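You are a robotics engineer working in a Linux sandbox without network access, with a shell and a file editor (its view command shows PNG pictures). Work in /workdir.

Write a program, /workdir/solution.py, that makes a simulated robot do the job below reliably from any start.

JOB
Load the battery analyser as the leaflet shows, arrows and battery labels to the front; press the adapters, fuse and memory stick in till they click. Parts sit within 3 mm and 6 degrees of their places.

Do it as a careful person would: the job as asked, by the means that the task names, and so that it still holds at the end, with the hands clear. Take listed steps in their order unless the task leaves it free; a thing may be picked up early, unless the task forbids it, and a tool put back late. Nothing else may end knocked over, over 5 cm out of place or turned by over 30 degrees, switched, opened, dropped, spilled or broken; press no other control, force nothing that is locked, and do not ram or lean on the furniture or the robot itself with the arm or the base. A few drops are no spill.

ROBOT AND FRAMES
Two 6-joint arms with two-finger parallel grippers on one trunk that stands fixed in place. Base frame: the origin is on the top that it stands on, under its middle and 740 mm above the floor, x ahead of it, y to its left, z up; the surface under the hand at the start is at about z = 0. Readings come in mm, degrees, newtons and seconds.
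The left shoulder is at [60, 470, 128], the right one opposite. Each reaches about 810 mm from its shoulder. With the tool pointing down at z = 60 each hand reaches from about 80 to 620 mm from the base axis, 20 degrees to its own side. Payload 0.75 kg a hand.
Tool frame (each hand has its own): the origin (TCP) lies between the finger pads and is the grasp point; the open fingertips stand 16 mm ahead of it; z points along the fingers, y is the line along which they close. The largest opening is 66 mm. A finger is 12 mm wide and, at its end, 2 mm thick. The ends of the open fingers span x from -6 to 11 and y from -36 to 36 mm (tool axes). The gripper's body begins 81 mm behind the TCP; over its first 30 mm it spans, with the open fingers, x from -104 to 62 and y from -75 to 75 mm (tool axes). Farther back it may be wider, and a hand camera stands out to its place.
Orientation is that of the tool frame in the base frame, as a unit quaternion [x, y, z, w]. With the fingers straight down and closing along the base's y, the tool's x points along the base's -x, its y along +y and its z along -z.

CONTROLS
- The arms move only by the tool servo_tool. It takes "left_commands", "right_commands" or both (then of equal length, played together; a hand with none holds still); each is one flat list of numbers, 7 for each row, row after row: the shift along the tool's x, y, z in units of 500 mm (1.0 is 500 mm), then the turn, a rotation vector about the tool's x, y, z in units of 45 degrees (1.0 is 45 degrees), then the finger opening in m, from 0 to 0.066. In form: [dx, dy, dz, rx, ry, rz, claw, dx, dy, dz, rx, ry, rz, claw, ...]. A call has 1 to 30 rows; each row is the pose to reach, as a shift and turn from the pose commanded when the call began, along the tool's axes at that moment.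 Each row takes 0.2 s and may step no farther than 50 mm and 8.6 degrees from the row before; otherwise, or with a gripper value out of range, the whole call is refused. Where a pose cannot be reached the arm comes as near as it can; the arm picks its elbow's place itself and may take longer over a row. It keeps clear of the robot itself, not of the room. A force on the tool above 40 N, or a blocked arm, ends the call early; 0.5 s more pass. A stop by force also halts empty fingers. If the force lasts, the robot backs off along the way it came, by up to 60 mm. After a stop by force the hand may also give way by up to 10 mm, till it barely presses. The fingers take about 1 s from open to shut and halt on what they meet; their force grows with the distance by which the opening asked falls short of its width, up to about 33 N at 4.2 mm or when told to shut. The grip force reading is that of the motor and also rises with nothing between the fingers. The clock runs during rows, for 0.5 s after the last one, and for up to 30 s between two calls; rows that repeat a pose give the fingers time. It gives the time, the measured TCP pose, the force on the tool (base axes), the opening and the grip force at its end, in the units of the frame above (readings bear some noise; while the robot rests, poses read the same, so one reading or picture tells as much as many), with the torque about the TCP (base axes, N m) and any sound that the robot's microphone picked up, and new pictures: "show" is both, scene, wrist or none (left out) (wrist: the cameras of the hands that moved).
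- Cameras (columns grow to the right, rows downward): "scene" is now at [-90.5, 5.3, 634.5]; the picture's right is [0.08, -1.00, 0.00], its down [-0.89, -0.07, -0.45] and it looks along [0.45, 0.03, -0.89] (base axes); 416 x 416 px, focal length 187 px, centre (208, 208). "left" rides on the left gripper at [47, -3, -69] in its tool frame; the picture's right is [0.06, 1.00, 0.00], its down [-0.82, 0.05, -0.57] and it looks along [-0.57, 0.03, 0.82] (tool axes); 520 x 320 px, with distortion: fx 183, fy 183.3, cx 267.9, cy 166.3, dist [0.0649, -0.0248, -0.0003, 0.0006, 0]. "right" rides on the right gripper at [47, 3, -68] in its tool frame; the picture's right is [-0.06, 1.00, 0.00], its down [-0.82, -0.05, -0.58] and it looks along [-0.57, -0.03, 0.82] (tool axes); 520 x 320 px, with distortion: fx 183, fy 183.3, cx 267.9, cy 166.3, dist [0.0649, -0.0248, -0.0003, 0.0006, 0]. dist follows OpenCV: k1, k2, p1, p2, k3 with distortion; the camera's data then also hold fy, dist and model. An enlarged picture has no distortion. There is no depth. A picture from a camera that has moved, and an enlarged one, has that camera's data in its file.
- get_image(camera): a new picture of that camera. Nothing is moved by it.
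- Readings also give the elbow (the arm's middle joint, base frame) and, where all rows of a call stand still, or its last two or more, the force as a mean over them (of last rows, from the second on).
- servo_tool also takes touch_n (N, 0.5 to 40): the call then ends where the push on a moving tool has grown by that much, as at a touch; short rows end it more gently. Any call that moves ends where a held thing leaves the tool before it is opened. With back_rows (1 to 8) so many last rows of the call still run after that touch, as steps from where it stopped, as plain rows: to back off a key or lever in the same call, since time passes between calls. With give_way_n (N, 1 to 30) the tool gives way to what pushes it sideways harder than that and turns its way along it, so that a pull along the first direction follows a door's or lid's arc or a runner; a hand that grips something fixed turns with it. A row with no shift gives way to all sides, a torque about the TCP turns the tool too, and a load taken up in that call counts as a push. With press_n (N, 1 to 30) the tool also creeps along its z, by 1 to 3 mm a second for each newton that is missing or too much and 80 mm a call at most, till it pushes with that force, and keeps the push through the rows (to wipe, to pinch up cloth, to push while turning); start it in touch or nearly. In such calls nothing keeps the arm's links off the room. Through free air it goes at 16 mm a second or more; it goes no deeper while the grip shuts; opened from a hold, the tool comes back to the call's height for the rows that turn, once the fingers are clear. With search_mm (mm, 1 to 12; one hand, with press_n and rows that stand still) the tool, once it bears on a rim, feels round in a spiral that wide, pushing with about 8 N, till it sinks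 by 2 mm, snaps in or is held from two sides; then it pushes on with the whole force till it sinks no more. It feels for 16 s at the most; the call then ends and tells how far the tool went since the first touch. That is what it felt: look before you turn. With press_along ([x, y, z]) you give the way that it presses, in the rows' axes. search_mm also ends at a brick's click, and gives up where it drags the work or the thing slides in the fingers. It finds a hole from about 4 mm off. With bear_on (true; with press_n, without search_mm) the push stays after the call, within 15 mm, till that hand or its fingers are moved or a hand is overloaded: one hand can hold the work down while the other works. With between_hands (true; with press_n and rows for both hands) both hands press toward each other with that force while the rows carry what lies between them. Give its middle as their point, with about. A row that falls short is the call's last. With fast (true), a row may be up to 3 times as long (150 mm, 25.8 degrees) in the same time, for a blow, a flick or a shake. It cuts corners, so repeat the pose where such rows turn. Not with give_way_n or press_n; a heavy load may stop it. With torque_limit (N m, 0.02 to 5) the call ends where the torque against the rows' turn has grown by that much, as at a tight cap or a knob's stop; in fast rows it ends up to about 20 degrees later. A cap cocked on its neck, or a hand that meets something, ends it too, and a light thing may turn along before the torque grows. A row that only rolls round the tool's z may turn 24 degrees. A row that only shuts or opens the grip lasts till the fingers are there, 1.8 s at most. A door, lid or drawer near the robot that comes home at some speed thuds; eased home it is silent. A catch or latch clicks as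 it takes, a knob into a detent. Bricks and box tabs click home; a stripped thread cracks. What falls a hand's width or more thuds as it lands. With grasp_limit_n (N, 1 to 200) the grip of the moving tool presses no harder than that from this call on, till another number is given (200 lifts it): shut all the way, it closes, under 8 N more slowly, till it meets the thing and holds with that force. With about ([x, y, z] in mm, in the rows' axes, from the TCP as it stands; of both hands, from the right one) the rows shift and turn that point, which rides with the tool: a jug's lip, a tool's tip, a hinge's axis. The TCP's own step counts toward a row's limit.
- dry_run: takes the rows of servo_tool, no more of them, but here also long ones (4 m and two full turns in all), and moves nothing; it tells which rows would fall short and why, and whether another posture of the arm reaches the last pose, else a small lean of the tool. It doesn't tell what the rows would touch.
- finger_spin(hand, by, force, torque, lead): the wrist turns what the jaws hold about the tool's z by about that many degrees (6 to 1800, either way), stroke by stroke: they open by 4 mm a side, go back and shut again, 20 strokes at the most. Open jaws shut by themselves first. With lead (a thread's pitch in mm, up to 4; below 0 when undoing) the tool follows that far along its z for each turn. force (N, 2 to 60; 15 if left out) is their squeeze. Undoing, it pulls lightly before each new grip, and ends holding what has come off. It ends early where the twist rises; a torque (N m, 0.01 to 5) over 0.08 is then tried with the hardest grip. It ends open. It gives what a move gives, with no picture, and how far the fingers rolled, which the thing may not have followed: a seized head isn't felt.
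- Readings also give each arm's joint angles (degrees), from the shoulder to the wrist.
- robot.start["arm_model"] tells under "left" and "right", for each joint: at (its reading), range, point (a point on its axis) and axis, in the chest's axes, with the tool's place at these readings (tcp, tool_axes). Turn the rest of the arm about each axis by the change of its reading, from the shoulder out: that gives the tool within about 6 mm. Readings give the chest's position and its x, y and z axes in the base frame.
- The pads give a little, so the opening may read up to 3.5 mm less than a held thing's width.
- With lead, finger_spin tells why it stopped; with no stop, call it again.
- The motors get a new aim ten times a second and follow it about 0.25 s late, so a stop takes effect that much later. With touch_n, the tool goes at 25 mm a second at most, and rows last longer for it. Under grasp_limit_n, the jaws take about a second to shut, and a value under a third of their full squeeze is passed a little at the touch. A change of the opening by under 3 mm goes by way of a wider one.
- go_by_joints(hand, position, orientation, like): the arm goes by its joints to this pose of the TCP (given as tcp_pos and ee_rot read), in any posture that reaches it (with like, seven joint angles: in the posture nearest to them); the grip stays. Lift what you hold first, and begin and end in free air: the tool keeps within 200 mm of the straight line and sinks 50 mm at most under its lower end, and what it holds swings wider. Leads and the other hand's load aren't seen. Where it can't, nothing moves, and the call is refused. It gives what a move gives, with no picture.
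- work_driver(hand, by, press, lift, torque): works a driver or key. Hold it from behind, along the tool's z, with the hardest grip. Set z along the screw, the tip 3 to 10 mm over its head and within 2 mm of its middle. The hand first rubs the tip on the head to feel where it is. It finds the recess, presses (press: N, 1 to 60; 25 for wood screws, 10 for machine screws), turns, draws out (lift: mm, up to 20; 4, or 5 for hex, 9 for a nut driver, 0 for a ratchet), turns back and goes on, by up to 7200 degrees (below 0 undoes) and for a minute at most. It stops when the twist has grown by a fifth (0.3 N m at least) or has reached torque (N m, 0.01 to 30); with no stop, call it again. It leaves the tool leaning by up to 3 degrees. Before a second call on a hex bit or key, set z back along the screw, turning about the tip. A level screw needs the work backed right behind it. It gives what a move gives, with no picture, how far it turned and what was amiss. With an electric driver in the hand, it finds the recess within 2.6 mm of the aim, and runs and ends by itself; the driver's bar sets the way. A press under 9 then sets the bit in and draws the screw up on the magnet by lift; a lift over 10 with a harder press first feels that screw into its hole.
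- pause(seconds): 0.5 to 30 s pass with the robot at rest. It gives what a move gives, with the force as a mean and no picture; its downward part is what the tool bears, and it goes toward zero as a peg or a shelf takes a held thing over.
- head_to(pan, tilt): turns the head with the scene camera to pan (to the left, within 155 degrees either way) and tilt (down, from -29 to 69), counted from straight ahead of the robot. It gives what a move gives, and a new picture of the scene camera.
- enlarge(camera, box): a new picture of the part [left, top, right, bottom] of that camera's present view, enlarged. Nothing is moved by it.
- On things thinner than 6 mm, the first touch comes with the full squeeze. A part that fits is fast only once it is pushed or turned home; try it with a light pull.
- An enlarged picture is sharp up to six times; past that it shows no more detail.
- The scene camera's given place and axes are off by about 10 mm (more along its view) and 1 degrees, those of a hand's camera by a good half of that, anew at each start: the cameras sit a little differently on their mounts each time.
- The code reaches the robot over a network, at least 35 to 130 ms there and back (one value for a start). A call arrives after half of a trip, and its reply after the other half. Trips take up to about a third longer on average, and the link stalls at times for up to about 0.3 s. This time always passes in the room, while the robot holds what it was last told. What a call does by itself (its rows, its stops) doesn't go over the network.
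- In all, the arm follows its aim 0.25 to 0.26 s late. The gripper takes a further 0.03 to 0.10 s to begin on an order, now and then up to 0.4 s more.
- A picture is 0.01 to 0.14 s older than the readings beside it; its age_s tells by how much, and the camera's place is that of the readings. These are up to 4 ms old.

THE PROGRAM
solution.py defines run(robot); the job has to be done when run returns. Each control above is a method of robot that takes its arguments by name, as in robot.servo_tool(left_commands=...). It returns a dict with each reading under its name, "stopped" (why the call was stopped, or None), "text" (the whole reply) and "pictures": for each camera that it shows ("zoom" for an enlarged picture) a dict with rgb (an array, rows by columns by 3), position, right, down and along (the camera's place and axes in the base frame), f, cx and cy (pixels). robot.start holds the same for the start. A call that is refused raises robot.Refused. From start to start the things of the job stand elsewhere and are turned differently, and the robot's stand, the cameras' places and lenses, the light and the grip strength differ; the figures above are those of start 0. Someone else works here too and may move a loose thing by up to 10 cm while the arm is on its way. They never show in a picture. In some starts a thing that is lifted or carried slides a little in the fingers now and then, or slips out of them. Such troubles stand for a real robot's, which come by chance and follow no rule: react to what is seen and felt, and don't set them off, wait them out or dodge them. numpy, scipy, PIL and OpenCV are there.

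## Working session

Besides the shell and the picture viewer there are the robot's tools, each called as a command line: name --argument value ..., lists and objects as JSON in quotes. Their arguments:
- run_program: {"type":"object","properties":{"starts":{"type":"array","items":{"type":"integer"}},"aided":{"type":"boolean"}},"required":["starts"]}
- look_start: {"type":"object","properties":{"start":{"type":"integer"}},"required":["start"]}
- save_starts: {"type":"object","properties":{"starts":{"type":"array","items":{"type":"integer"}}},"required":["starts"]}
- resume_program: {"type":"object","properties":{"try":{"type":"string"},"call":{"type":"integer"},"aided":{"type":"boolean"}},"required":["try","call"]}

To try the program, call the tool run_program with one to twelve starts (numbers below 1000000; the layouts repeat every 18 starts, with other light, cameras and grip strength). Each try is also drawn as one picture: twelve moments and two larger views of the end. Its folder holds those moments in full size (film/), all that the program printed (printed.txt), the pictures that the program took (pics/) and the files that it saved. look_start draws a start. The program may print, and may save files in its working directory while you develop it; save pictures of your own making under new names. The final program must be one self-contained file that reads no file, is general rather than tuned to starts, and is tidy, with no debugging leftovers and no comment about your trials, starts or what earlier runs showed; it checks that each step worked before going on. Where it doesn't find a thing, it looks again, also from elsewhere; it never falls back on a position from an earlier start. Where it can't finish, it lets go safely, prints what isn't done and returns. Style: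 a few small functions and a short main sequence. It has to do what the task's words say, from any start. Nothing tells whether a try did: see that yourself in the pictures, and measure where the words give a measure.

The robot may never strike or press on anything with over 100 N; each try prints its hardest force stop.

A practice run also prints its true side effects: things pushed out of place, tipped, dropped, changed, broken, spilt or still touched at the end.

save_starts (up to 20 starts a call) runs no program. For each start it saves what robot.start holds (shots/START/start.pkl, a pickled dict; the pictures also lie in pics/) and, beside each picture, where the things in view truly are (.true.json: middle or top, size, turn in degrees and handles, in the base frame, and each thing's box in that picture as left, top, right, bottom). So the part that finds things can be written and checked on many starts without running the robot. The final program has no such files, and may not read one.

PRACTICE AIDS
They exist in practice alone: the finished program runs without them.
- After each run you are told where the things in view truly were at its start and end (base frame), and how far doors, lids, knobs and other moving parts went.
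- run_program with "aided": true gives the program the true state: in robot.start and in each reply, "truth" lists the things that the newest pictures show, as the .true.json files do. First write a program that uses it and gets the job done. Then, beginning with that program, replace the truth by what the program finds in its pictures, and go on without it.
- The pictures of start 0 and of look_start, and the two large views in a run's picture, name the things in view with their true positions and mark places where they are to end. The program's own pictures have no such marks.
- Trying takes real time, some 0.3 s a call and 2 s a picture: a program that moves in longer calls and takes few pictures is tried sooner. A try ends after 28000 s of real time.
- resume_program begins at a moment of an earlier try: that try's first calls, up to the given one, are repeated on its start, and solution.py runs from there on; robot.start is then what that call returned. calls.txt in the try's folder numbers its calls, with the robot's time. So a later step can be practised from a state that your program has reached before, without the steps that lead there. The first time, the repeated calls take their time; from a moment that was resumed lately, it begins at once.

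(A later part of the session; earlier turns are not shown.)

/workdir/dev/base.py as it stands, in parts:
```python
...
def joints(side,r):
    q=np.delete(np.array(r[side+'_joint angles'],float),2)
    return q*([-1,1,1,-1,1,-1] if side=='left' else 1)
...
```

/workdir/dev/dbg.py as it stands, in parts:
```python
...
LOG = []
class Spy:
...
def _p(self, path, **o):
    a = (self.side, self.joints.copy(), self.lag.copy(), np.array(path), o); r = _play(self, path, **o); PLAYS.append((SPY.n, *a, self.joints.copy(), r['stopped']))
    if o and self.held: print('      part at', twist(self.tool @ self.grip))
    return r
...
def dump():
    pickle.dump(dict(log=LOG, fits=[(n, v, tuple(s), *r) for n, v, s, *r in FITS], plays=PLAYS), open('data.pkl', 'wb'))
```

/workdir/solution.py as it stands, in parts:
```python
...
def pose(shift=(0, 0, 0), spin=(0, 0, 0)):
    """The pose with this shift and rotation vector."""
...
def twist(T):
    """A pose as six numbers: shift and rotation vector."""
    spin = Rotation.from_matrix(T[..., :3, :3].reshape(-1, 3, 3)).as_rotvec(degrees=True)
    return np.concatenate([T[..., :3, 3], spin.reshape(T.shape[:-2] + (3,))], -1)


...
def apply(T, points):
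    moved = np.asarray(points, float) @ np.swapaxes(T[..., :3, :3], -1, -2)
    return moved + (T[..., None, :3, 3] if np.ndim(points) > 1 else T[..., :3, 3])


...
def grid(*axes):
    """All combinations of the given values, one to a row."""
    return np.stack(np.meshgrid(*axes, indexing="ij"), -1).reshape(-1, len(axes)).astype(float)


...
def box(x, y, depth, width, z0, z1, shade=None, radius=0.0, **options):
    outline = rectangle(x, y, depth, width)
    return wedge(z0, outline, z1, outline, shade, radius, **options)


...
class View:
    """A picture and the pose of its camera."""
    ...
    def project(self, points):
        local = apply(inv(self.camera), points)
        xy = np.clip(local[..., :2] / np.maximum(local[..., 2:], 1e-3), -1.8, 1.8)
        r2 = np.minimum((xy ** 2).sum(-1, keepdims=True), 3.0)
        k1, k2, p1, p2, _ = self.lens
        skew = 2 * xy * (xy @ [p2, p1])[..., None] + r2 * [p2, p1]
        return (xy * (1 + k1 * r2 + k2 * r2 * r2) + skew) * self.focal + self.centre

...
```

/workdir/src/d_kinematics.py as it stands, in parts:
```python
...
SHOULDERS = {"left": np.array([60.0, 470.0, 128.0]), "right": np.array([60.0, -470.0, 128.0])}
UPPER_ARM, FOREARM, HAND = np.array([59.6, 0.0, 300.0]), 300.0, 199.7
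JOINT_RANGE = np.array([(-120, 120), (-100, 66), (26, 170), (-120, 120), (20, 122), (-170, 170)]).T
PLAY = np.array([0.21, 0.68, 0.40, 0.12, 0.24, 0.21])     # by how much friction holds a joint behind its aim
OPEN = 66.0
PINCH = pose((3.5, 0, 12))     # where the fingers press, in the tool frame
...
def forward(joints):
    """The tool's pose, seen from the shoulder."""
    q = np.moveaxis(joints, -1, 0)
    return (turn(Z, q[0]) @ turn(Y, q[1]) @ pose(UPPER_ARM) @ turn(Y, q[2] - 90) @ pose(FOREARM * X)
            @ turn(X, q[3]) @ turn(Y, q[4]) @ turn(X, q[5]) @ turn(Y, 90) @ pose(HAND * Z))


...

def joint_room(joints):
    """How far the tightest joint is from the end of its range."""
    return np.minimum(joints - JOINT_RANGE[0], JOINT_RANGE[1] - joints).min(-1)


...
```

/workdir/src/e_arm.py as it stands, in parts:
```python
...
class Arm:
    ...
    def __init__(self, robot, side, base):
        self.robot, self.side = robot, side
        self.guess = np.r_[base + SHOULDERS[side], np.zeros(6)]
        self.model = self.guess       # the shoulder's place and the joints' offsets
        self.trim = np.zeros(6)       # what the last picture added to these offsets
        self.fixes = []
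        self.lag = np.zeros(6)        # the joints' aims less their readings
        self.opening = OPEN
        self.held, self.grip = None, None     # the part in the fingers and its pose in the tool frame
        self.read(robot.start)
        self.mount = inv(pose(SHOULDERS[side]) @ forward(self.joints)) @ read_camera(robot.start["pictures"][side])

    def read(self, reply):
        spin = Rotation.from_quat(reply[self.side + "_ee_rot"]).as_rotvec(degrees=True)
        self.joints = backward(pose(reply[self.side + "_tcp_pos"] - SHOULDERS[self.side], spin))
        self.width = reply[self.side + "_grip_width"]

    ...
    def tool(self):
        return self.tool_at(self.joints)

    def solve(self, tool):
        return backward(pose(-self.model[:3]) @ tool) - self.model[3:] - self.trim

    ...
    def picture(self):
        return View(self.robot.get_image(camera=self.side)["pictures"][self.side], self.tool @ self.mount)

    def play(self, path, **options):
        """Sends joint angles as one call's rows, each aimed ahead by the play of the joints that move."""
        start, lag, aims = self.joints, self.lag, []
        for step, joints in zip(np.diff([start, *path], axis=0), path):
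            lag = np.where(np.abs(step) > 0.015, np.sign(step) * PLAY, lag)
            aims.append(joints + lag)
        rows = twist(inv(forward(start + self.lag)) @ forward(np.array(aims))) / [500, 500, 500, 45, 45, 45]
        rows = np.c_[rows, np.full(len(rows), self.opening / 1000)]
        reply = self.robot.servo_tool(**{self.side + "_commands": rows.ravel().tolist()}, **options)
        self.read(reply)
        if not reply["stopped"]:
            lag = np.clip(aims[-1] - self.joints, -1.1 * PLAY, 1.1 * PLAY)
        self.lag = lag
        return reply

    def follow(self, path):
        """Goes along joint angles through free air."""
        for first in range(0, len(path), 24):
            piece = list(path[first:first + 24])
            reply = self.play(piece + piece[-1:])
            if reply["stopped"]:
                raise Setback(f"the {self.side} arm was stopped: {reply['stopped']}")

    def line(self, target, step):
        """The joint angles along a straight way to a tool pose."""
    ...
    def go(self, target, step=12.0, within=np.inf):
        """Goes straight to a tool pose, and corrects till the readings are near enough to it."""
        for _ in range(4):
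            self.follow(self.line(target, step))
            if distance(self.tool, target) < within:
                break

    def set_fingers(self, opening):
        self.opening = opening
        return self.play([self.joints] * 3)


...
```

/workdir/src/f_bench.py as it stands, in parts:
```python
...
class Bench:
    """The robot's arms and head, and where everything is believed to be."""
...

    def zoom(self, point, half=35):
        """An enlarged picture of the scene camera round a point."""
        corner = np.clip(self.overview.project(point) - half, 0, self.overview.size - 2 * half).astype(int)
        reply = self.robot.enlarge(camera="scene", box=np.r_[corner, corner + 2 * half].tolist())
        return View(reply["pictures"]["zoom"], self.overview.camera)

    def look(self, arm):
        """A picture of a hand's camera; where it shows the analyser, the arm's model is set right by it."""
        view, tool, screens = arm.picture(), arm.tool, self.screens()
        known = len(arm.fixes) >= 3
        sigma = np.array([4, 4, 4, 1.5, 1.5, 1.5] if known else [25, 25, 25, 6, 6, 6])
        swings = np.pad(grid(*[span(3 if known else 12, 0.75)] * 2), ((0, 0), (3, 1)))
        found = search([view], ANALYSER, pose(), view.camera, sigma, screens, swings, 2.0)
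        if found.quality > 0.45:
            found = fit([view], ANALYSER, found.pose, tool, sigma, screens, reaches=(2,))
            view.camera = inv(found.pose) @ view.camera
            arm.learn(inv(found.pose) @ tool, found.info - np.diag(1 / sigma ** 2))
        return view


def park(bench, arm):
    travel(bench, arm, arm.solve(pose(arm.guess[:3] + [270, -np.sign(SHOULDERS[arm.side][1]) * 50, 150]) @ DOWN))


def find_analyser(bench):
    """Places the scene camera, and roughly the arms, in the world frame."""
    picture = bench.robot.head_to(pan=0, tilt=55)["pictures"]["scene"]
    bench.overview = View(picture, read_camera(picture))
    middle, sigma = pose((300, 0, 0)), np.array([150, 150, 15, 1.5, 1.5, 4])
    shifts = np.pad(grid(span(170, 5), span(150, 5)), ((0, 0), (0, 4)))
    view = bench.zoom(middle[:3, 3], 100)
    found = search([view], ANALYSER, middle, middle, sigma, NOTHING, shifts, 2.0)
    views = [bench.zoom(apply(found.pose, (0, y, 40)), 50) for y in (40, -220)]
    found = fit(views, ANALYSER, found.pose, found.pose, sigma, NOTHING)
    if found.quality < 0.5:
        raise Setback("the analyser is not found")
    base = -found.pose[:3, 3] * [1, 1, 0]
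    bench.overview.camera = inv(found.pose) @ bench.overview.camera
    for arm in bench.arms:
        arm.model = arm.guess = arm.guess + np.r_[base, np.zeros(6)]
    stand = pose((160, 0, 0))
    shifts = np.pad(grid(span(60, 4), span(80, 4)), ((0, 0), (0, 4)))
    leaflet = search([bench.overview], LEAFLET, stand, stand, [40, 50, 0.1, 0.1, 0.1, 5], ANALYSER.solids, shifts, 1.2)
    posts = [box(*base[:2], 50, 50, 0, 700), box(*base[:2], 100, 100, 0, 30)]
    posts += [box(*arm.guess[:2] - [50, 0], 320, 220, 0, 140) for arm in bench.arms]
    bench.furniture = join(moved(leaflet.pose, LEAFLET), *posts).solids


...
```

```bash
cd /workdir && awk '/^blade fuse/,/^green/' view/truth.txt | cut -c1-110; awk '/^grey adapter/,/^memory/' view/truth.txt | cut -c1-110; awk '/^red adapter/,0' view/truth.txt | cut -c1-110 | grep -v "white" | head -60; ls runs/008_start10 runs/008_start10/film; head -60 runs/008_start10/printed.txt | cut -c1-220
```

```text
blade fuse
   0 [464.0, -331.0, 5.0] [29.0, 9.0, 28.0] -92.0 90 [0.0, 9.0] {}
   1 [423.0, -340.0, 14.0] [29.0, 9.0, 28.0] -161.0 0 [0.0, 28.0] {}
   2 [160.0, -18.0, 14.0] [29.0, 9.0, 28.0] 135.0 0 [0.0, 28.0] {}
   3 [141.0, -181.0, 14.0] [29.0, 9.0, 28.0] -141.0 0 [0.0, 28.0] {}
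   4 [80.0, -256.0, 5.0] [29.0, 9.0, 28.0] 79.0 90 [0.0, 9.0] {}
   5 [282.0, -445.0, 14.0] [29.0, 9.0, 28.0] 124.0 0 [0.0, 28.0] {}
   6 [267.0, -365.0, 14.0] [29.0, 9.0, 28.0] 123.0 0 [0.0, 28.0] {}
   7 [487.0, -310.0, 14.0] [29.0, 9.0, 28.0] -99.0 0 [0.0, 28.0] {}
   8 [425.0, -204.0, 22.0] [29.0, 9.0, 28.0] 167.0 0 [8.0, 36.0] {}
   9 [264.0, -386.0, 14.0] [29.0, 9.0, 28.0] 130.0 0 [0.0, 28.0] {}
   10 [284.0, -392.0, 14.0] [29.0, 9.0, 28.0] 144.0 0 [0.0, 28.0] {}
   11 [312.0, -377.0, 14.0] [29.0, 9.0, 28.0] -59.0 0 [0.0, 28.0] {}
   12 [143.0, -63.0, 14.0] [29.0, 9.0, 28.0] -150.0 0 [0.0, 28.0] {}
   13 [484.0, -16.0, 22.0] [29.0, 9.0, 28.0] -54.0 0 [8.0, 36.0] {}
   14 [508.0, -228.0, 5.0] [29.0, 9.0, 28.0] -108.0 90 [0.0, 9.0] {}
   15 [331.0, -315.0, 22.0] [29.0, 9.0, 28.0] -64.0 0 [8.0, 36.0] {}
   16 [-30.0, -181.0, 14.0] [29.0, 9.0, 28.0] -84.0 0 [0.0, 28.0] {}
   17 [370.0, -306.0, 15.0] [29.0, 9.0, 28.0] -174.0 90 [0.0, 29.0] {}
blue adapter
   0 [86.0, 76.0, 14.0] [58.0, 40.0, 28.0] 77.0 0 [0.0, 28.0] {}
   1 [288.0, 361.0, 22.0] [58.0, 40.0, 28.0] 33.0 0 [8.0, 36.0] {}
   2 [196.0, 458.0, 14.0] [58.0, 40.0, 28.0] 136.0 0 [0.0, 28.0] {}
   3 [329.0, 328.0, 22.0] [58.0, 40.0, 28.0] -109.0 0 [8.0, 36.0] {}
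   4 [351.0, 323.0, 20.0] [58.0, 40.0, 28.0] -66.0 12 [0.0, 39.0] {}
   5 [377.0, 391.0, 19.0] [58.0, 40.0, 28.0] 132.0 9 [0.0, 38.0] {}
   6 [357.0, 281.0, 22.0] [58.0, 40.0, 28.0] -90.0 0 [8.0, 36.0] {}
   7 [178.0, 203.0, 19.0] [58.0, 40.0, 28.0] 156.0 9 [0.0, 38.0] {}
   8 [181.0, 203.0, 19.0] [58.0, 40.0, 28.0] -85.0 13 [0.0, 37.0] {}
   9 [336.0, 339.0, 22.0] [58.0, 40.0, 28.0] -11.0 0 [8.0, 36.0] {}
   10 [355.0, 245.0, 22.0] [58.0, 40.0, 28.0] 165.0 0 [8.0, 36.0] {}
   11 [142.0, 208.0, 21.0] [58.0, 40.0, 28.0] -36.0 13 [0.0, 43.0] {}
   12 [426.0, 366.0, 22.0] [58.0, 40.0, 28.0] -17.0 0 [8.0, 36.0] {}
   13 [239.0, 210.0, 20.0] [58.0, 40.0, 28.0] 2.0 14 [0.0, 41.0] {}
   14 [276.0, 448.0, 18.0] [58.0, 40.0, 28.0] 17.0 13 [0.0, 36.0] {}
   15 [113.0, 321.0, 22.0] [58.0, 40.0, 28.0] 5.0 0 [8.0, 36.0] {}
   16 [102.0, 211.0, 22.0] [58.0, 40.0, 28.0] -171.0 0 [8.0, 36.0] {}
   17 [290.0, 211.0, 22.0] [58.0, 40.0, 28.0] 103.0 0 [8.0, 36.0] {}
green battery
grey adapter
   0 [310.0, 425.0, 14.0] [58.0, 40.0, 28.0] -169.0 0 [0.0, 28.0] {}
   1 [392.0, 393.0, 21.0] [58.0, 40.0, 28.0] 34.0 13 [0.0, 43.0] {}
   2 [220.0, 218.0, 18.0] [58.0, 40.0, 28.0] -147.0 8 [0.0, 37.0] {}
   3 [428.0, 336.0, 22.0] [58.0, 40.0, 28.0] 161.0 0 [8.0, 36.0] {}
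   4 [88.0, 162.0, 20.0] [58.0, 40.0, 28.0] 65.0 13 [0.0, 41.0] {}
   5 [289.0, 412.0, 14.0] [58.0, 40.0, 28.0] 45.0 0 [0.0, 28.0] {}
   6 [273.0, 472.0, 14.0] [58.0, 40.0, 28.0] -134.0 0 [0.0, 28.0] {}
   7 [296.0, 283.0, 22.0] [58.0, 40.0, 28.0] 76.0 0 [8.0, 36.0] {}
   8 [389.0, 415.0, 22.0] [58.0, 40.0, 28.0] -136.0 0 [8.0, 36.0] {}
   9 [421.0, 327.0, 22.0] [58.0, 40.0, 28.0] -71.0 0 [8.0, 36.0] {}
   10 [167.0, 241.0, 18.0] [58.0, 40.0, 28.0] 151.0 7 [0.0, 37.0] {}
   11 [210.0, 379.0, 22.0] [58.0, 40.0, 28.0] 151.0 0 [8.0, 36.0] {}
   12 [372.0, 248.0, 22.0] [58.0, 40.0, 28.0] 72.0 0 [8.0, 36.0] {}
   13 [454.0, 313.0, 22.0] [58.0, 40.0, 28.0] -152.0 0 [8.0, 36.0] {}
   14 [465.0, 266.0, 22.0] [58.0, 40.0, 28.0] 100.0 0 [8.0, 36.0] {}
   15 [81.0, 173.0, 19.0] [58.0, 40.0, 28.0] 171.0 10 [0.0, 39.0] {}
   16 [350.0, 303.0, 20.0] [58.0, 40.0, 28.0] 29.0 11 [0.0, 40.0] {}
   17 [325.0, 381.0, 20.0] [58.0, 40.0, 28.0] -148.0 12 [0.0, 41.0] {}
memory stick
red adapter
   0 [247.0, 254.0, 22.0] [58.0, 40.0, 28.0] -40.0 0 [8.0, 36.0] {}
   1 [18.0, 270.0, 14.0] [58.0, 40.0, 28.0] -68.0 0 [0.0, 28.0] {}
   2 [362.0, 340.0, 22.0] [58.0, 40.0, 28.0] 120.0 0 [8.0, 36.0] {}
   3 [130.0, 275.0, 14.0] [58.0, 40.0, 28.0] 153.0 0 [0.0, 28.0] {}
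   4 [207.0, 387.0, 19.0] [58.0, 40.0, 28.0] -8.0 13 [0.0, 38.0] {}
   5 [208.0, 130.0, 22.0] [58.0, 40.0, 28.0] -93.0 0 [8.0, 36.0] {}
   6 [122.0, 194.0, 14.0] [58.0, 40.0, 28.0] -117.0 0 [0.0, 28.0] {}
   7 [425.0, 381.0, 20.0] [58.0, 40.0, 28.0] -118.0 11 [0.0, 41.0] {}
   8 [313.0, 295.0, 22.0] [58.0, 40.0, 28.0] -104.0 0 [8.0, 36.0] {}
   9 [383.0, 427.0, 14.0] [58.0, 40.0, 28.0] 146.0 0 [0.0, 28.0] {}
   10 [432.0, 324.0, 22.0] [58.0, 40.0, 28.0] -29.0 0 [8.0, 36.0] {}
   11 [379.0, 413.0, 22.0] [58.0, 40.0, 28.0] 7.0 0 [8.0, 36.0] {}
   12 [227.0, 334.0, 22.0] [58.0, 40.0, 28.0] 141.0 0 [8.0, 36.0] {}
   13 [228.0, 359.0, 19.0] [58.0, 40.0, 28.0] -64.0 10 [0.0, 38.0] {}
   14 [430.0, 385.0, 22.0] [58.0, 40.0, 28.0] -37.0 0 [8.0, 36.0] {}
   15 [221.0, 424.0, 14.0] [58.0, 40.0, 28.0] 126.0 0 [0.0, 28.0] {}
   16 [227.0, 416.0, 14.0] [58.0, 40.0, 28.0] -119.0 0 [0.0, 28.0] {}
   17 [194.0, 293.0, 22.0] [58.0, 40.0, 28.0] 71.0 0 [8.0, 36.0] {}
   0 [317.0, -234.0, 36.0] [39.0, 6.0, 56.0] -90.0 0 [8.0, 64.0] {}
   1 [267.0, -184.0, 36.0] [39.0, 6.0, 56.0] -90.0 0 [8.0, 64.0] {}
   2 [367.0, -184.0, 36.0] [39.0, 6.0, 56.0] -90.0 0 [8.0, 64.0] {}
   3 [317.0, -234.0, 36.0] [39.0, 6.0, 56.0] -90.0 0 [8.0, 64.0] {}
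   4 [217.0, -234.0, 36.0] [39.0, 6.0, 56.0] -90.0 0 [8.0, 64.0] {}
   5 [317.0, -234.0, 36.0] [39.0, 6.0, 56.0] -90.0 0 [8.0, 64.0] {}
   6 [317.0, -184.0, 36.0] [39.0, 6.0, 56.0] -90.0 0 [8.0, 64.0] {}
   7 [317.0, -234.0, 36.0] [39.0, 6.0, 56.0] -90.0 0 [8.0, 64.0] {}
   8 [317.0, -184.0, 36.0] [39.0, 6.0, 56.0] -90.0 0 [8.0, 64.0] {}
   9 [317.0, -234.0, 36.0] [39.0, 6.0, 56.0] -90.0 0 [8.0, 64.0] {}
   10 [317.0, -234.0, 36.0] [39.0, 6.0, 56.0] -90.0 0 [8.0, 64.0] {}
   11 [267.0, -184.0, 36.0] [39.0, 6.0, 56.0] -90.0 0 [8.0, 64.0] {}
   12 [317.0, -234.0, 36.0] [39.0, 6.0, 56.0] -90.0 0 [8.0, 64.0] {}
   13 [367.0, -184.0, 36.0] [39.0, 6.0, 56.0] -90.0 0 [8.0, 64.0] {}
   14 [367.0, -184.0, 36.0] [39.0, 6.0, 56.0] -90.0 0 [8.0, 64.0] {}
   15 [217.0, -234.0, 36.0] [39.0, 6.0, 56.0] -90.0 0 [8.0, 64.0] {}
   16 [217.0, -234.0, 36.0] [39.0, 6.0, 56.0] -90.0 0 [8.0, 64.0] {}
   17 [217.0, -234.0, 36.0] [39.0, 6.0, 56.0] -90.0 0 [8.0, 64.0] {}
yellow adapter
   0 [194.0, 357.0, 22.0] [58.0, 40.0, 28.0] -142.0 14 [0.0, 44.0] {}
   1 [240.0, 476.0, 14.0] [58.0, 40.0, 28.0] 154.0 0 [0.0, 28.0] {}
   2 [422.0, 490.0, 14.0] [58.0, 40.0, 28.0] -173.0 0 [0.0, 28.0] {}
   3 [112.0, 159.0, 14.0] [58.0, 40.0, 28.0] 98.0 0 [0.0, 28.0] {}
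   4 [151.0, 264.0, 22.0] [58.0, 40.0, 28.0] -46.0 0 [8.0, 36.0] {}
   5 [262.0, 325.0, 22.0] [58.0, 40.0, 28.0] -139.0 0 [8.0, 36.0] {}
   6 [436.0, 369.0, 22.0] [58.0, 40.0, 28.0] 119.0 0 [8.0, 36.0] {}
   7 [172.0, 335.0, 19.0] [58.0, 40.0, 28.0] -27.0 8 [0.0, 37.0] {}
   8 [170.0, 278.0, 18.0] [58.0, 40.0, 28.0] 158.0 8 [0.0, 37.0] {}
   9 [222.0, 233.0, 22.0] [58.0, 40.0, 28.0] 99.0 0 [8.0, 36.0] {}
   10 [345.0, 369.0, 22.0] [58.0, 40.0, 28.0] -121.0 0 [8.0, 36.0] {}
   11 [392.0, 337.0, 21.0] [58.0, 40.0, 28.0] -140.0 13 [0.0, 43.0] {}
   12 [109.0, 197.0, 14.0] [58.0, 40.0, 28.0] 43.0 0 [0.0, 28.0] {}
   13 [362.0, 276.0, 22.0] [58.0, 40.0, 28.0] -66.0 0 [8.0, 36.0] {}
   14 [93.0, 115.0, 14.0] [58.0, 40.0, 28.0] -116.0 0 [0.0, 28.0] {}
   15 [358.0, 320.0, 18.0] [58.0, 40.0, 28.0] -78.0 11 [0.0, 37.0] {}
   16 [219.0, 258.0, 22.0] [58.0, 40.0, 28.0] -99.0 0 [8.0, 36.0] {}
   17 [70.0, 153.0, 18.0] [58.0, 40.0, 28.0] 155.0 8 [0.0, 37.0] {}
0 [-90.5   5.3 634.5] 186.9 [4.4, 63.2] [286.5, 33.0, 240.1] [333.6, -252.2, 269.0] [60.0, 470.0, 0.0] [0.0, -
1 [-91.6  14.8 634.7] 178.8 [12.2, 63.0] [308.7, 171.6, 265.0] [343.7, -79.7, 240.6] [60.0, 470.0, 0.0] [-0.1,
2 [-91.2  12.9 634.7] 200.4 [10.7, 63.0] [348.6, 230.0, 241.6] [396.0, -470.4, 236.1] [60.0, 470.0, 0.0] [0.1,
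3 [-86.5   0.7 637.8] 170.8 [0.5, 60.5] [344.9, 70.5, 239.8] [310.9, -166.8, 241.7] [60.0, 470.0, 0.0] [-0.1, 
runs/008_start10:
calls.txt
data.pkl
film
film.png
pics
printed.txt
solution.py

runs/008_start10/film:
00_0s.png
01_22s.png
02_54s.png
03_72s.png
04_96s.png
05_123s.png
06_159s.png
07_203s.png
08_259s.png
09_306s.png
10_379s.png
11_460s.png
#3 mount [np.float64(0.97)]
#6 mount [np.float64(0.94)]
#10 analyser [np.float64(0.92), np.float64(0.63)] [-314.35  -19.89    0.  ]
#20 calibrate left [np.float64(0.71), np.float64(0.97), np.float64(0.82), np.float64(0.86)] [-256.52  469.95  128.15    0.63   -0.32    0.09   -2.21   -0.02   -0.92] [ 49.86  -1.76 -69.52 -27.79 -26.35  83.51]
#30 calibrate right [np.float64(0.86), np.float64(0.95), np.float64(0.83), np.float64(0.85)] [-258.99 -474.07  127.61    0.72    0.04    0.02   -0.95   -1.5    -2.3 ] [ 42.9    7.89 -74.46 -26.26 -29.04  90.02]
#30 PLAN blue adapter left w 40.0 tool z [ 0. -0. -1.] x [-0.97  0.26 -0.  ] -> [-22.  112.5  60.5   0.    0.    0. ] z [ 0.  0. -1.] q [ -57.   17.   94.    2.   69. -146.]
 #32 look_at [np.float64(0.77), np.float64(0.85)] [  37.18  243.67   23.15   -0.09    0.23 -104.52] true [  38.  244.   22. -105.] tilt 0
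   #35 go 3 [-0.09 -0.15 -0.36 -0.11 -0.1   0.08]
 #36 look_at [0.0, np.float64(0.86)] [  37.26  243.45   23.57   -0.02    0.17 -104.46] true [  38.  244.   22. -105.] tilt 0
   #38 go 2 [-0.17  0.39 -0.76  0.1   0.15  0.25]
 #43 in_hand [np.float64(0.87), np.float64(0.75)] [-21.92 113.63 106.01   1.    -0.3    0.22] true [-22. 114. 107.   0.] tilt 0
   #47 go 4 [-0.33 -0.23 -0.8  -0.13  0.15 -0.  ]
 #49 in_hand [np.float64(0.9), np.float64(0.78)] [-22.47 112.34  88.3    0.3    0.35  -0.6 ] true [-23. 113.  89.  -1.] tilt 1
   #50 left {'touch_n': 10} F [-1.8, 4.0, -5.6] w 38.9 stopped in row 8 (left hand): the force on the tool changed by as much as was asked; the commanded pose now lies on the row's line, as far along as the tool got ["st
      part at [-22.07 112.56  65.05   0.16   0.01   0.1 ]
   #51 left {'press_n': 20} F [-2.5, 5.3, 20.8] w 38.9 None ['heard: snap']
      part at [-21.61 111.75  59.13  -0.47  -0.49   0.15]
 END [-16.97 112.23  68.47  -0.39  -0.74   0.82] true [-22. 112.  74.   0.] tilt 0
#54 PLAN red adapter left w 40.0 tool z [ 0. -0. -1.] x [-0.87  0.48 -0.  ] -> [-22.   37.5  60.5   0.    0.    0. ] z [-0. -0. -1.] q [-62.  30.  74.   1.  76.  29.]
 #56 look_at [0.0, np.float64(0.82)] [114.72 323.52  23.7    0.6   -0.8   61.27] true [115. 323.  22.  61.] tilt 0
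   #59 go 3 [-0.17  0.1  -0.55 -0.1  -0.02  0.03]
 #60 look_at [0.0, np.float64(0.8)] [114.81 323.47  23.44   0.97  -1.02  61.37] true [115. 323.  22.  61.] tilt 0
   #61 go 1 [-0.28  0.07 -0.76  0.29  0.03  0.16]
 #66 in_hand [np.float64(0.85), np.float64(0.78)] [-23.25  38.44 105.22  -0.02  -0.15  -0.63] true [-23.  38. 105.  -1.] tilt 1
   #70 go 4 [-0.87 -0.37 -0.82 -0.16 -0.16 -0.09]
 #72 in_hand [np.float64(0.83), np.float64(0.81)] [-22.55  36.15  87.53   0.04  -1.11   0.06] true [-22.  36.  88.   0.] tilt 1
   #76 go 4 [ 0.4  -0.87  1.37 -0.07 -0.07  0.04]
 #78 in_hand [np.float64(0.83), np.float64(0.83)] [-21.81  36.98  89.83  -0.07   0.78   0.01] true [-22.  37.  90.   0.] tilt 2
   #82 go 4 [ 1.3  -0.24  0.98 -0.47  0.04 -0.13]
 #84 in_hand [np.float64(0.81), np.float64(0.82)] [-20.59  36.79  90.1   -0.53  -0.72  -0.17] true [-21.  37.  91.   0.] tilt 1
   #88 go 4 [ 0.6   0.47 -1.04  0.19  0.17 -0.19]
 #90 in_hand [np.float64(0.8), np.float64(0.82)] [-21.37  38.34  87.8    0.07  -0.31  -0.14] true [-21.  38.  89.   0.] tilt 2
   #91 left {'touch_n': 10} F [-5.1, 9.3, -3.9] w 39.1 stopped in row 5 (left hand): the force on the tool changed by as much as was asked; the commanded pose now lies on the row's line, as far along as the tool got ["st
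      part at [-21.43  38.01  67.61   0.32  -0.23  -0.11]
   #92 left {'press_n': 20} F [-2.1, 2.2, 23.4] w 39.0 None ['heard: snap']
      part at [-21.67  37.49  59.23  -0.72  -0.82  -0.32]
 END [-25.3   36.01  68.86  -0.6   -0.55   1.  ] true [-22.  37.  74.   0.] tilt 0
#95 PLAN yellow adapter left w 40.0 tool z [-0.09 -0.15 -0.98] x [ 0.51  0.84 -0.17] -> [-22.  -37.5  60.5   0.    0.    0. ] z [-0.   -0.17 -0.98] q [-64.  39.  58.  -2.  75.  28.]
 #97 look_at [np.float64(0.64), np.float64(0.86)] [ 28.77 369.58  23.02  -0.17  -0.15 -30.46] true [ 28. 368.  22. -31.] tilt 0
   #100 go 3 [ 0.27 -0.44  0.19 -0.02 -0.14  0.11]
 #101 look_at [np.float64(0.74), np.float64(0.84)] [ 27.99 370.09  22.84   0.04  -0.44 -30.26] true [ 28. 368.  22. -31.] tilt 0
   #102 go 1 [-0.12 -0.38 -0.89  0.09  0.24 -0.14]
 #107 in_hand [np.float64(0.88), np.float64(0.82)] [-24.51 -36.69 104.65   0.15  -0.36  -0.39] true [-24. -38. 104.   0.] tilt 0
   #111 go 4 [-1.58 -1.13  1.81 -0.33 -0.16  0.28]
 #113 in_hand [np.float64(0.88), np.float64(0.82)] [-23.19 -38.82  90.09  -0.41  -0.43   0.17] true [-23. -40.  90.   0.] tilt 0
   #117 go 4 [ 0.28  0.65 -0.31  0.23 -0.12  0.04]
 #119 in_hand [np.float64(0.87), np.float64(0.83)] [-21.97 -37.02  87.98   0.04   0.03  -0.01] true [-22. -38.  88.   0.] tilt 1
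   #120 go 1 [-0.28 -0.05 -0.33  0.28  0.12  0.04]
 #122 in_hand [np.float64(0.88), np.float64(0.81)] [-22.16 -37.21  88.87   0.27   0.02   0.13] true [-22. -38.  89.   0.] tilt 1
   #123 left {'touch_n': 10} F [-5.8, 13.8, -4.4] w 38.8 stopped in row 7 (left hand): the force on the tool changed by as much as was asked; the commanded pose now lies on the row's line, as far along as the tool got ["
      part at [-21.9  -37.14  66.97   0.43  -0.01  -0.06]
   #124 left {'press_n': 20} F [-1.1, 3.3, 24.0] w 38.8 None ['heard: snap']
      part at [-22.02 -37.1   59.65  -0.77  -0.58   0.2 ]
 END [-16.14 -37.69  70.31  -1.44  -0.61   0.32] true [-22. -38.  74.   0.] tilt 0
#127 PLAN grey adapter left w 40.0 tool z [-0.3   0.17 -0.94] x [-0.82  0.46  0.34] -> [ -22.  -112.5   60.5    0.     0.     0. ] z [ 0.   -0.34 -0.94] q [ -66.   48.   45.   -6.   70. -153.]
 #129 look_at [0.0, np.float64(0.82)] [-150.41  239.35   17.18    2.67   -3.87 -118.24] true [-150.  239.   18. -119.] tilt 7
   #130 go 1 [-0.83 -0.02  0.52 -0.19 -0.08  0.23]
 #131 look_at [0.0, np.float64(0.78)] [-150.21  239.3    17.26    4.09   -6.44 -118.55] true [-150.  239.   18. -119.] tilt 7
   #135 go 4 [-0.84 -0.58  0.67 -0.1  -0.21 -0.07]
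 #141 in_hand [np.float64(0.85), np.float64(0.86)] [ -23.23 -113.65   97.76    0.03    2.08    0.63] true [ -24. -114.   98.    1.] tilt 4
```

View /workdir/start0/pics/000_scene.png

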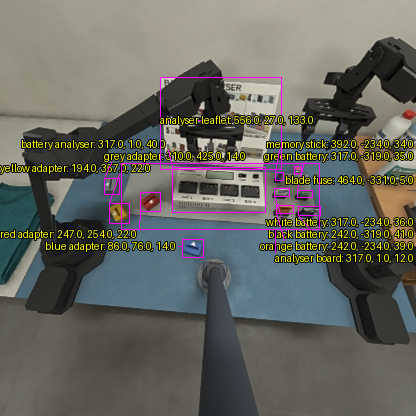

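```bash
cd /workdir && cat dev/run_exp2.py dev/t5.py; sed -n 60,200p runs/008_start10/printed.txt | cut -c1-200 | grep -v " go " | head -90
```

```text
def run(robot):
    global SPY
    SPY = robot = Spy(robot)
    rng = np.random.default_rng(0)
    bench = Bench(robot); bench.furniture = box(300, 0, 600, 800, 0, 90).solids
    for arm in bench.arms: park(bench, arm)
    arm = bench.arms[1]
    RUN = np.array([.5, 1.5, 1.0, .6, .8, .6])
    for name, T0 in (('near', pose((240, -320, 130)) @ turn(Z, 90) @ DOWN), ('mid', pose((295, -112, 160)) @ turn(Z, 90) @ DOWN), ('far', pose((295, 112, 160)) @ turn(X, 25) @ turn(Z, 90) @ DOWN)):
        travel(bench, arm, arm.solve(pose(25 * Z) @ T0))
        for mode, prof, k in (('fast', (1, 1, .5, 0, 0), 1), ('slow', (1, 1, .6, .35, .2, .1, .04, 0, 0), 1), ('small', (1, 1, .6, .3, .1, 0, 0), .5)):
            E = []; E2 = []
            for i in range(9):
                T = pose(rng.normal(0, 1.2, 3)) @ T0 @ pose(spin=rng.normal(0, .5, 3))
                goal = arm.solve(T); sense = np.where(arm.solve(pose(-10 * Z) @ T) < goal, -1, 1)
                arm.play([goal - sense * RUN * k * s for s in prof]); arm.lag = sense * PLAY
                E.append(np.r_[(arm.tool - T)[:3, 3], arm.joints - goal])
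                if i % 3 == 2:
                    T2 = pose(-7 * Z) @ arm.tool
                    arm.follow(arm.line(T2, 2.0)); arm.lag = sense * PLAY; E2.append((arm.tool - T2)[:3, 3])
            E = np.array(E); print(name, mode, 'first', E[0, :3], 'rms', np.sqrt((E[1:] ** 2).mean(0)), 'desc', np.array(E2).ravel())
        print(goal, sense)
        arm.go(pose(40 * Z) @ T0)
    dump()
exec(open('/workdir/dev/lib.py').read())
def loads(q):
    a=np.radians(q[...,1]); b=np.radians(q[...,1]+q[...,2]-90); T=forward(q); p=apply(T,-110*Z); r=np.hypot(p[...,0],p[...,1])
    e=59.6*np.cos(a)+300*np.sin(a); w=e+300*np.cos(b); return np.stack([0*e,r,r-e,0*e,r-w,0*e],-1)/100
rows=[]; seg=-1
for run in sys.argv[1:]:
    D=pickle.load(open(run+'/data.pkl','rb')); LOG=D['log']; cmd={}; sid={}
    for n,side,q0,lag0,path,o,q1,stop in D['plays']:
        if o or stop: cmd.pop(side,None); continue
        kw=LOG[n-1][1]; R=np.array(kw[side+'_commands']).reshape(-1,7)[:,:6]*[500,500,500,45,45,45]
        if side not in cmd: cmd[side]=forward(q0+lag0); seg+=1; sid[side]=seg
        cmd[side]=cmd[side]@pose(R[-1,:3],R[-1,3:])
        P=np.vstack([q0,path]); st=np.diff(P,axis=0); s=np.zeros(6)
        for j in range(6):
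            tot=0
            for d in st[::-1,j]:
                if d*tot<0: break
                tot+=d
            if abs(tot)>1.4: s[j]=np.sign(tot)
        rows.append((sid[side],cmd[side],q1,s))
S=np.array([r[0] for r in rows]); C=np.array([r[1] for r in rows]); Q=np.array([r[2] for r in rows]); G=np.array([r[3] for r in rows]); L=loads(Q); ns=S.max()+1
piv=pose((300,0,0))
def lags(x): return backward(about(piv,x[24:].reshape(ns,6))[S]@C)-Q
def res(x):
    a,b,c,d=x[:24].reshape(4,6)
    return np.r_[((lags(x)-G*(a+b*np.abs(L))-c*L-d)*(G!=0)).ravel()/.15,x[24:]/np.tile([10,10,10,1.5,1.5,1.5],ns),x[6:18]/[1,1,1,1,1,1,.2,.2,.2,.2,.2,.2],x[18:24]/.1]
f=least_squares(res,np.zeros(24+6*ns),loss='soft_l1'); print(f.x[:24].reshape(4,6).round(3)); lg=lags(f.x)
r=res(f.x)[:len(Q)*6].reshape(-1,6)*.15; print('rms',[np.sqrt((r[G[:,j]!=0,j]**2).mean()).round(2) for j in range(6)])
for j in (1,2):
  for s in (1,-1):
    m=G[:,j]==s; o=np.argsort(L[m,j]); print(j,s,[(round(float(a),1),round(float(b),1)) for a,b in zip(L[m,j][o],lg[m,j][o])][::2])
 #141 in_hand [np.float64(0.85), np.float64(0.86)] [ -23.23 -113.65   97.76    0.03    2.08    0.63] true [ -24. -114.   98.    1.] tilt 4
 #147 in_hand [np.float64(0.91), np.float64(0.83)] [ -23.38 -111.65   88.6    -0.38    0.56   -0.1 ] true [ -23. -112.   89.    0.] tilt 2
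 #153 in_hand [np.float64(0.9), np.float64(0.84)] [ -22.64 -112.96   88.73    0.72    0.3     0.05] true [ -23. -113.   89.    0.] tilt 2
   #154 left {'touch_n': 10} F [11.0, -23.5, 4.0] w 39.6 stopped in row 2 (left hand): the force on the tool changed by as much as was asked; the commanded pose now lies on the row's line, as far alon
      part at [ -21.84 -112.54   66.96    0.55    0.34    0.36]
   #155 left {'press_n': 20} F [-2.3, 8.0, 22.5] w 39.5 None ['heard: snap']
      part at [ -22.03 -112.88   59.58   -1.58   -0.55    0.26]
 END [ -15.7  -114.43   70.78   -2.41   -0.81    0.73] true [ -22. -112.   74.    0.] tilt 0
#158 PLAN white battery right w 6.0 tool z [-0.    0.42 -0.91] x [0.   0.91 0.42] -> [-22.  112.5  70.5   0.    0.    0. ] z [-0.    0.42 -0.91] q [ 64.  43.  47.  12.  69. 154.]
 #162 look_at [np.float64(0.77), np.float64(0.79)] [   1.18 -235.09   35.78    0.23    0.24   -0.08] true [   0. -234.   36.    0.] tilt 0
 #166 look_at [np.float64(0.78), np.float64(0.87)] [   0.41 -234.99   35.99    0.42    1.44   -0.22] true [   0. -234.   36.    0.] tilt 0
 #173 in_hand [np.float64(0.8), np.float64(0.74)] [-20.83 113.74 135.9    0.09  -1.27   0.62] true [-21. 115. 137.   0.] tilt 1
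 #179 in_hand [np.float64(0.78), np.float64(0.7)] [-21.65 112.98 121.17   0.12   0.48  -0.11] true [-22. 114. 122.  -1.] tilt 1
   #180 right {'touch_n': 10} F [3.9, 7.6, 3.3] w 4.9 stopped in row 13 (right hand): the force on the tool changed by as much as was asked; the commanded pose now lies on the row's line, as far along
      part at [-20.45 112.59  85.2    1.48  -0.32  -0.14]
   #181 right {'press_n': 5} F [3.6, 6.8, 13.9] w 4.9 None []
      part at [-20.28 112.67  84.98   1.72  -0.77   0.02]
 END [-20.39 111.87 108.1    1.79  -1.02  -0.01] true [-21. 113. 100.   0.] tilt 0
#184 PLAN black battery right w 6.0 tool z [ 0.    0.26 -0.97] x [-0.   -0.97 -0.26] -> [-22.   37.5  70.5   0.    0.    0. ] z [ 0.    0.26 -0.97] q [ 62.  33.  59.   8.  75. -26.]
 #187 look_at [np.float64(0.86), np.float64(0.8)] [ -75.54 -319.88   40.95   -0.22   -0.02    0.73] true [ -75. -319.   41.    0.] tilt 0
 #192 look_at [np.float64(0.92), np.float64(0.73)] [ -75.23 -320.59   40.73   -0.09    0.59    0.09] true [ -75. -319.   41.    0.] tilt 0
 #200 in_hand [np.float64(0.86), np.float64(0.79)] [-19.1   33.68 140.13  -3.16  -1.17  -0.05] true [-17.  35. 138.   0.] tilt 3
 #206 in_hand [np.float64(0.95), np.float64(0.76)] [-21.65  38.57 124.04   0.86  -0.25   0.25] true [-20.  40. 122.   0.] tilt 1
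 #212 in_hand [np.float64(0.88), np.float64(0.78)] [-21.81  37.81 125.73   0.11   0.29  -0.04] true [-20.  39. 124.   0.] tilt 2
   #213 right {'touch_n': 10} F [4.8, 6.9, 1.9] w 4.8 stopped in row 2 (right hand): the force on the tool changed by as much as was asked; the commanded pose now lies on the row's line, as far along 
      part at [-21.8   37.53  88.82  -0.07   0.3   -0.1 ]
   #214 right {'press_n': 5} F [5.7, 10.3, 8.7] w 4.8 None []
      part at [-22.19  38.11  87.85   0.67   0.01   0.04]
 END [-22.05  38.33 118.56   0.9   -0.08   0.04] true [-22.  37. 105.   0.] tilt 0
#217 PLAN green battery right w 6.0 tool z [ 0.    0.09 -1.  ] x [-0.   -1.   -0.09] -> [-22.  -37.5  70.5   0.    0.    0. ] z [ 0.    0.09 -1.  ] q [ 60.  27.  70.   4.  80. -28.]
 #219 look_at [np.float64(0.82), np.float64(0.85)] [   0.24 -320.72   34.87    0.11   -0.32    0.06] true [   0. -320.   35.    0.] tilt 0
 #222 look_at [np.float64(0.88), np.float64(0.71)] [  -5.97 -320.65   34.86   -0.03    0.31    0.11] true [   0. -320.   35.    0.] tilt 0
 #231 in_hand [np.float64(0.92), np.float64(0.77)] [-22.76 -37.73 135.52  -1.56  -1.57  -0.29] true [-21. -38. 134.   0.] tilt 1
 #234 in_hand [np.float64(0.93), np.float64(0.75)] [-22.45 -38.91 118.2    0.39  -1.06   0.3 ] true [-21. -39. 118.   0.] tilt 1
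 #240 in_hand [np.float64(0.92), np.float64(0.74)] [-22.17 -35.76 121.21   0.49  -0.36   0.29] true [-20. -36. 122.   0.] tilt 3
 #246 in_hand [np.float64(0.91), np.float64(0.78)] [-21.15 -35.49 120.33   0.57   0.3    0.21] true [-19. -35. 122.  -1.] tilt 3
 #252 in_hand [np.float64(0.93), np.float64(0.77)] [-22.99 -38.56 120.61   0.08   0.15  -0.31] true [-21. -38. 119.  -1.] tilt 3
   #253 right {'touch_n': 10} F [-1.7, -1.7, -1.5] w 4.4 stopped in row 14 (right hand): the force on the tool changed by as much as was asked; the commanded pose now lies on the row's line, as far al
      part at [-22.66 -37.65  73.49   0.15  -0.11   0.41]
   #254 right {'press_n': 5} F [1.3, 1.7, 11.9] w 4.4 None []
      part at [-22.53 -37.6   73.31   0.31  -0.27   0.33]
 END [-22.89 -37.42  95.98   0.23  -0.02   0.36] true [-22. -38.  98.   0.] tilt 0
#257 PLAN orange battery right w 6.0 tool z [ 0.  0. -1.] x [-0. -1. -0.] -> [ -22.  -112.5   70.5    0.     0.     0. ] z [ 0.  0. -1.] q [ 55.  17.  85.   3.  80. -32.]
 #259 look_at [np.float64(0.88), np.float64(0.85)] [ -75.29 -235.     38.74    0.06   -0.83   -0.04] true [ -75. -235.   39.    0.] tilt 0
 #264 look_at [np.float64(0.87), np.float64(0.78)] [ -75.72 -235.41   38.14   -0.09   -0.04   -0.01] true [ -75. -235.   39.    0.] tilt 0
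 #270 in_hand [np.float64(0.9), np.float64(0.74)] [ -22.15 -112.8   145.51    0.46   -0.5     0.04] true [ -21. -113.  145.    0.] tilt 0
 #276 in_hand [np.float64(0.94), np.float64(0.75)] [ -21.75 -113.75  123.41    0.58    0.52    0.56] true [ -21. -114.  123.    0.] tilt 1
 #282 in_hand [np.float64(0.95), np.float64(0.76)] [ -22.78 -112.33  123.89   -0.38    0.21    0.3 ] true [ -22. -112.  123.   -1.] tilt 2
 #288 in_hand [np.float64(0.94), np.float64(0.76)] [ -22.09 -113.08  124.05    0.08   -0.01   -0.14] true [ -21. -113.  123.   -1.] tilt 1
   #289 right {'touch_n': 10} F [0.7, 1.7, 1.2] w 4.6 stopped in row 14 (right hand): the force on the tool changed by as much as was asked; the commanded pose now lies on the row's line, as far along
      part at [ -22.02 -111.82   72.98    0.33    0.07    0.33]
   #290 right {'press_n': 5} F [2.2, 3.3, 11.2] w 4.6 None []
      part at [ -21.85 -111.86   72.89    0.49   -0.1     0.25]
 END [ -22.13 -112.88  101.57    0.41    0.15    0.25] true [ -22. -113.  102.    0.] tilt 0
#293 PLAN blade fuse right w 9.0 tool z [-0.  0. -1.] x [ 0.81 -0.59 -0.  ] -> [ 48. -85.  60.   0.   0. 180.] z [ 0.  0. -1.] q [ 51.  31.  71.   1.  80. -36.]
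 #295 look_at [np.float64(0.96), np.float64(0.91)] [ -32.69 -392.65   14.07    0.09    0.65 -126.5 ] true [ -33. -393.   14. -126.] tilt 0
 #300 look_at [np.float64(0.94), np.float64(0.9)] [ -32.68 -392.82   14.62   -0.45    0.26 -126.36] true [ -33. -393.   14. -126.] tilt 0
 #309 in_hand [np.float64(0.83), np.float64(0.56)] [  49.22  -86.16  104.39   -1.11   -2.88 -179.69] true [ 50. -86. 105. 180.] tilt 1
 #315 in_hand [np.float64(0.84), np.float64(0.71)] [  47.22  -85.3    90.79    0.3     2.06 -179.25] true [ 48. -85.  91. 180.] tilt 1
 #321 in_hand [np.float64(0.79), np.float64(0.76)] [  46.87  -84.82   86.64    0.83    0.31 -179.68] true [ 48. -84.  87. 179.] tilt 1
 #327 in_hand [np.float64(0.83), np.float64(0.72)] [  48.06  -84.67   89.88   -0.43    0.55 -179.82] true [ 49. -84.  90. 179.] tilt 1
 #333 in_hand [np.float64(0.82), np.float64(0.74)] [ 46.62 -84.59  87.99  -0.35   0.15 179.95] true [ 47. -84.  88. 179.] tilt 1
   #334 right {'touch_n': 10} F [3.8, 5.0, 1.8] w 7.8 stopped in row 5 (right hand): the force on the tool changed by as much as was asked; the commanded pose now lies on the row's line, as far along 
      part at [ 47.6  -85.73  68.28   0.17   0.39 179.95]
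   #335 right {'press_n': 20} F [-2.6, -4.3, 23.1] w 7.8 None ['heard: snap']
      part at [ 47.7  -85.78  59.6   -0.77  -0.97 179.95]
 END [ 52.58 -85.29  66.33  -1.43  -1.33 179.63] true [ 48. -85.  74. 179.] tilt 0
#338 PLAN memory stick right w 9.0 tool z [ 0.  0. -1.] x [-0. -1. -0.] -> [  48. -135.   60.    0.    0.    0.] z [ 0.  0. -1.] q [ 47.  22.  81.   1.  79. -40.]
 #340 look_at [np.float64(0.79), np.float64(0.81)] [  74.79 -235.     33.91   -0.25    0.47   -1.03] true [  75. -235.   34.    0.] tilt 0
 #342 look_at [np.float64(0.76), np.float64(0.8)] [  74.87 -235.13   33.66   -0.14    0.97   -0.52] true [  75. -235.   34.    0.] tilt 0
 #348 in_hand [np.float64(0.85), np.float64(0.5)] [  47.07 -135.5   121.64    0.4    -0.31   -0.26] true [  48. -135.  122.    0.] tilt 1
 #354 in_hand [np.float64(0.82), np.float64(0.56)] [  47.78 -135.26  103.04   -0.88   -0.23   -0.31] true [  49. -135.  103.    0.] tilt 1
   #355 right {'touch_n': 10} F [0.8, 0.6, -1.5] w 8.0 stopped in row 7 (right hand): the force on the tool changed by as much as was asked; the commanded pose now lies on the row's line, as far along
      part at [  48.2  -135.21   69.72   -0.48   -0.16   -0.3 ]
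   #356 right {'press_n': 20} F [-2.9, -2.9, 22.1] w 8.0 None ['heard: snap']
      part at [  48.82 -134.86   59.27    0.32   -0.98   -0.26]
 END [  47.9  -135.6    72.04   -0.23   -0.23   -0.24] true [  49. -135.   86.    0.] tilt 1
```

```bash
cd /workdir && python3 - <<'EOF'
import re
p='src/d_kinematics.py'; s=open(p).read()
s=s.replace('''PLAY = np.array([0.21, 0.68, 0.40, 0.12, 0.24, 0.21])     # by how much friction holds a joint behind its aim
''','''FRICTION = np.array([0.13, 0.17, 0.13, 0.16, 0.18, 0.2])      # by how much an unloaded joint stays behind its aim
FRICTION_GAIN = np.array([0, 0.10, 0.09, 0, 0.08, 0])         # how that grows with 100 mm of lever
SAG = np.array([0, 0.24, 0.11, 0, 0.09, 0])                   # how a joint gives for 100 mm of lever
RUN_UP = np.array([0.5, 1.5, 1.0, 0.6, 0.8, 0.6])             # a move that surely takes up the friction
''')
s=s.replace('''def joint_room(joints):''','''def aim_for(joints, sense):
    """The tool pose to command so that the soft joints, turning in this sense, come to rest at these angles."""
    upper, lower = np.radians(joints[..., 1]), np.radians(joints[..., 1] + joints[..., 2] - 90)
    elbow = UPPER_ARM[0] * np.cos(upper) + UPPER_ARM[2] * np.sin(upper)
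    wrist = elbow + FOREARM * np.cos(lower)
    weight = norm(apply(forward(joints), -110 * Z)[..., :2], axis=-1)
    levers = np.stack([weight - joint for joint in (0, 0, elbow, 0, wrist, 0)], -1) / 100
    return forward(joints - SAG * levers + sense * (FRICTION + FRICTION_GAIN * np.abs(levers)))


def joint_room(joints):''')
open(p,'w').write(s)
p='src/e_arm.py'; s=open(p).read()
s=s.replace('''        self.lag = np.zeros(6)        # the joints' aims less their readings
''','''        self.sense = np.zeros(6)      # the way that each joint last turned
''')
a=s.index('    def play('); b=s.index('    def follow(')
s=s[:a]+'''    def play(self, path, **options):
        """Sends joint angles as one call's rows, each aimed ahead by what the joints will lag."""
        begun, senses = aim_for(self.joints, self.sense), []
        for step in np.diff([self.joints, *path], axis=0):
            self.sense = np.where(np.abs(step) > 0.015, np.sign(step), self.sense)
            senses.append(self.sense)
        rows = twist(inv(begun) @ aim_for(np.array(path), np.array(senses))) / [500, 500, 500, 45, 45, 45]
        rows = np.c_[rows, np.full(len(rows), self.opening / 1000)]
        reply = self.robot.servo_tool(**{self.side + "_commands": rows.ravel().tolist()}, **options)
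        self.read(reply)
        return reply

'''+s[b:]
a=s.index('    def go('); b=s.index('    def set_fingers(')
s=s[:a]+'''    def go(self, target, step=12.0):
        self.follow(self.line(target, step))

    def settle(self, target, onward):
        """Goes to a tool pose close by, each joint from the side that the onward shift will need."""
        goal = self.solve(target)
        run_up = np.where(self.solve(pose(onward) @ target) < goal, RUN_UP, -RUN_UP)
        self.follow([goal + share * run_up for share in (1, 1, 0.5, 0)])

'''+s[b:]
open(p,'w').write(s)
p='src/f_bench.py'; s=open(p).read()
a=s.index('    def zoom('); b=s.index('    def look(')
s=s[:a]+'''    def zoom(self, points, tile=70):
        """The scene camera's view of the points, pieced together from enlarged tiles of so many pixels."""
        pixels = np.clip(self.overview.project(np.reshape(points, (-1, 3))), 0, self.overview.size - 1)
        counts = np.minimum(np.ptp(pixels, axis=0) // tile + 1, self.overview.size // tile).astype(int)
        corner = (pixels.min(0) + pixels.max(0) - counts * tile) / 2
        left, top = np.clip(corner, 0, self.overview.size - counts * tile).astype(int).tolist()
        rows = [[self.robot.enlarge(camera="scene", box=[u, v, u + tile, v + tile])["pictures"]["zoom"]
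                 for u in range(left, left + counts[0] * tile, tile)] for v in range(top, top + counts[1] * tile, tile)]
        whole = np.vstack([np.hstack([picture["rgb"] for picture in row]) for row in rows])
        return View({**rows[0][0], "rgb": whole}, self.overview.camera)

'''+s[b:]
s=s.replace("bench.zoom(middle[:3, 3], 100)","bench.zoom(middle[:3, 3], 200)").replace("(0, y, 40)), 50)","(0, y, 40)), 100)")
open(p,'w').write(s)
EOF
cat > dev/run_data.py <<'EOF'
def run(robot):
    global SPY
    SPY = robot = Spy(robot)
    bench = Bench(robot)
    bench.furniture = box(300, 0, 600, 800, 0, 150).solids
    for arm in bench.arms: park(bench, arm)
    find_analyser(bench)
    base = bench.arms[0].guess[:3] - SHOULDERS['left']
    v = bench.zoom(base + grid((-120, 620), (-600, 600), (0,)), 104)
    leaf = bench.zoom((230, 0, 150), 130)
    out = dict(cam=v.camera, pics=[r['pictures']['zoom'] for n, k, r in LOG if n == 'enlarge'], boxes=[k['box'] for n, k, r in LOG if n == 'enlarge'], truth=robot.truth, base=base, furniture=bench.furniture,
               tools=[a.tool for a in bench.arms], size=v.size, errs=[a.tool[:3, 3] - a.guess[:3] for a in bench.arms])
    pickle.dump(out, open('survey.pkl', 'wb'))
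    print('\n' * 30)
EOF
sed -i '/^_go = Arm.go/,/^Arm.go = _g/d' dev/dbg.py; sed -i 's/self.lag.copy()/self.sense.copy()/' dev/dbg.py
cat src/[a-y]_*.py dev/dbg.py dev/run_data.py > solution.py; python3 -c "import solution"
```

```text
(no output)
```

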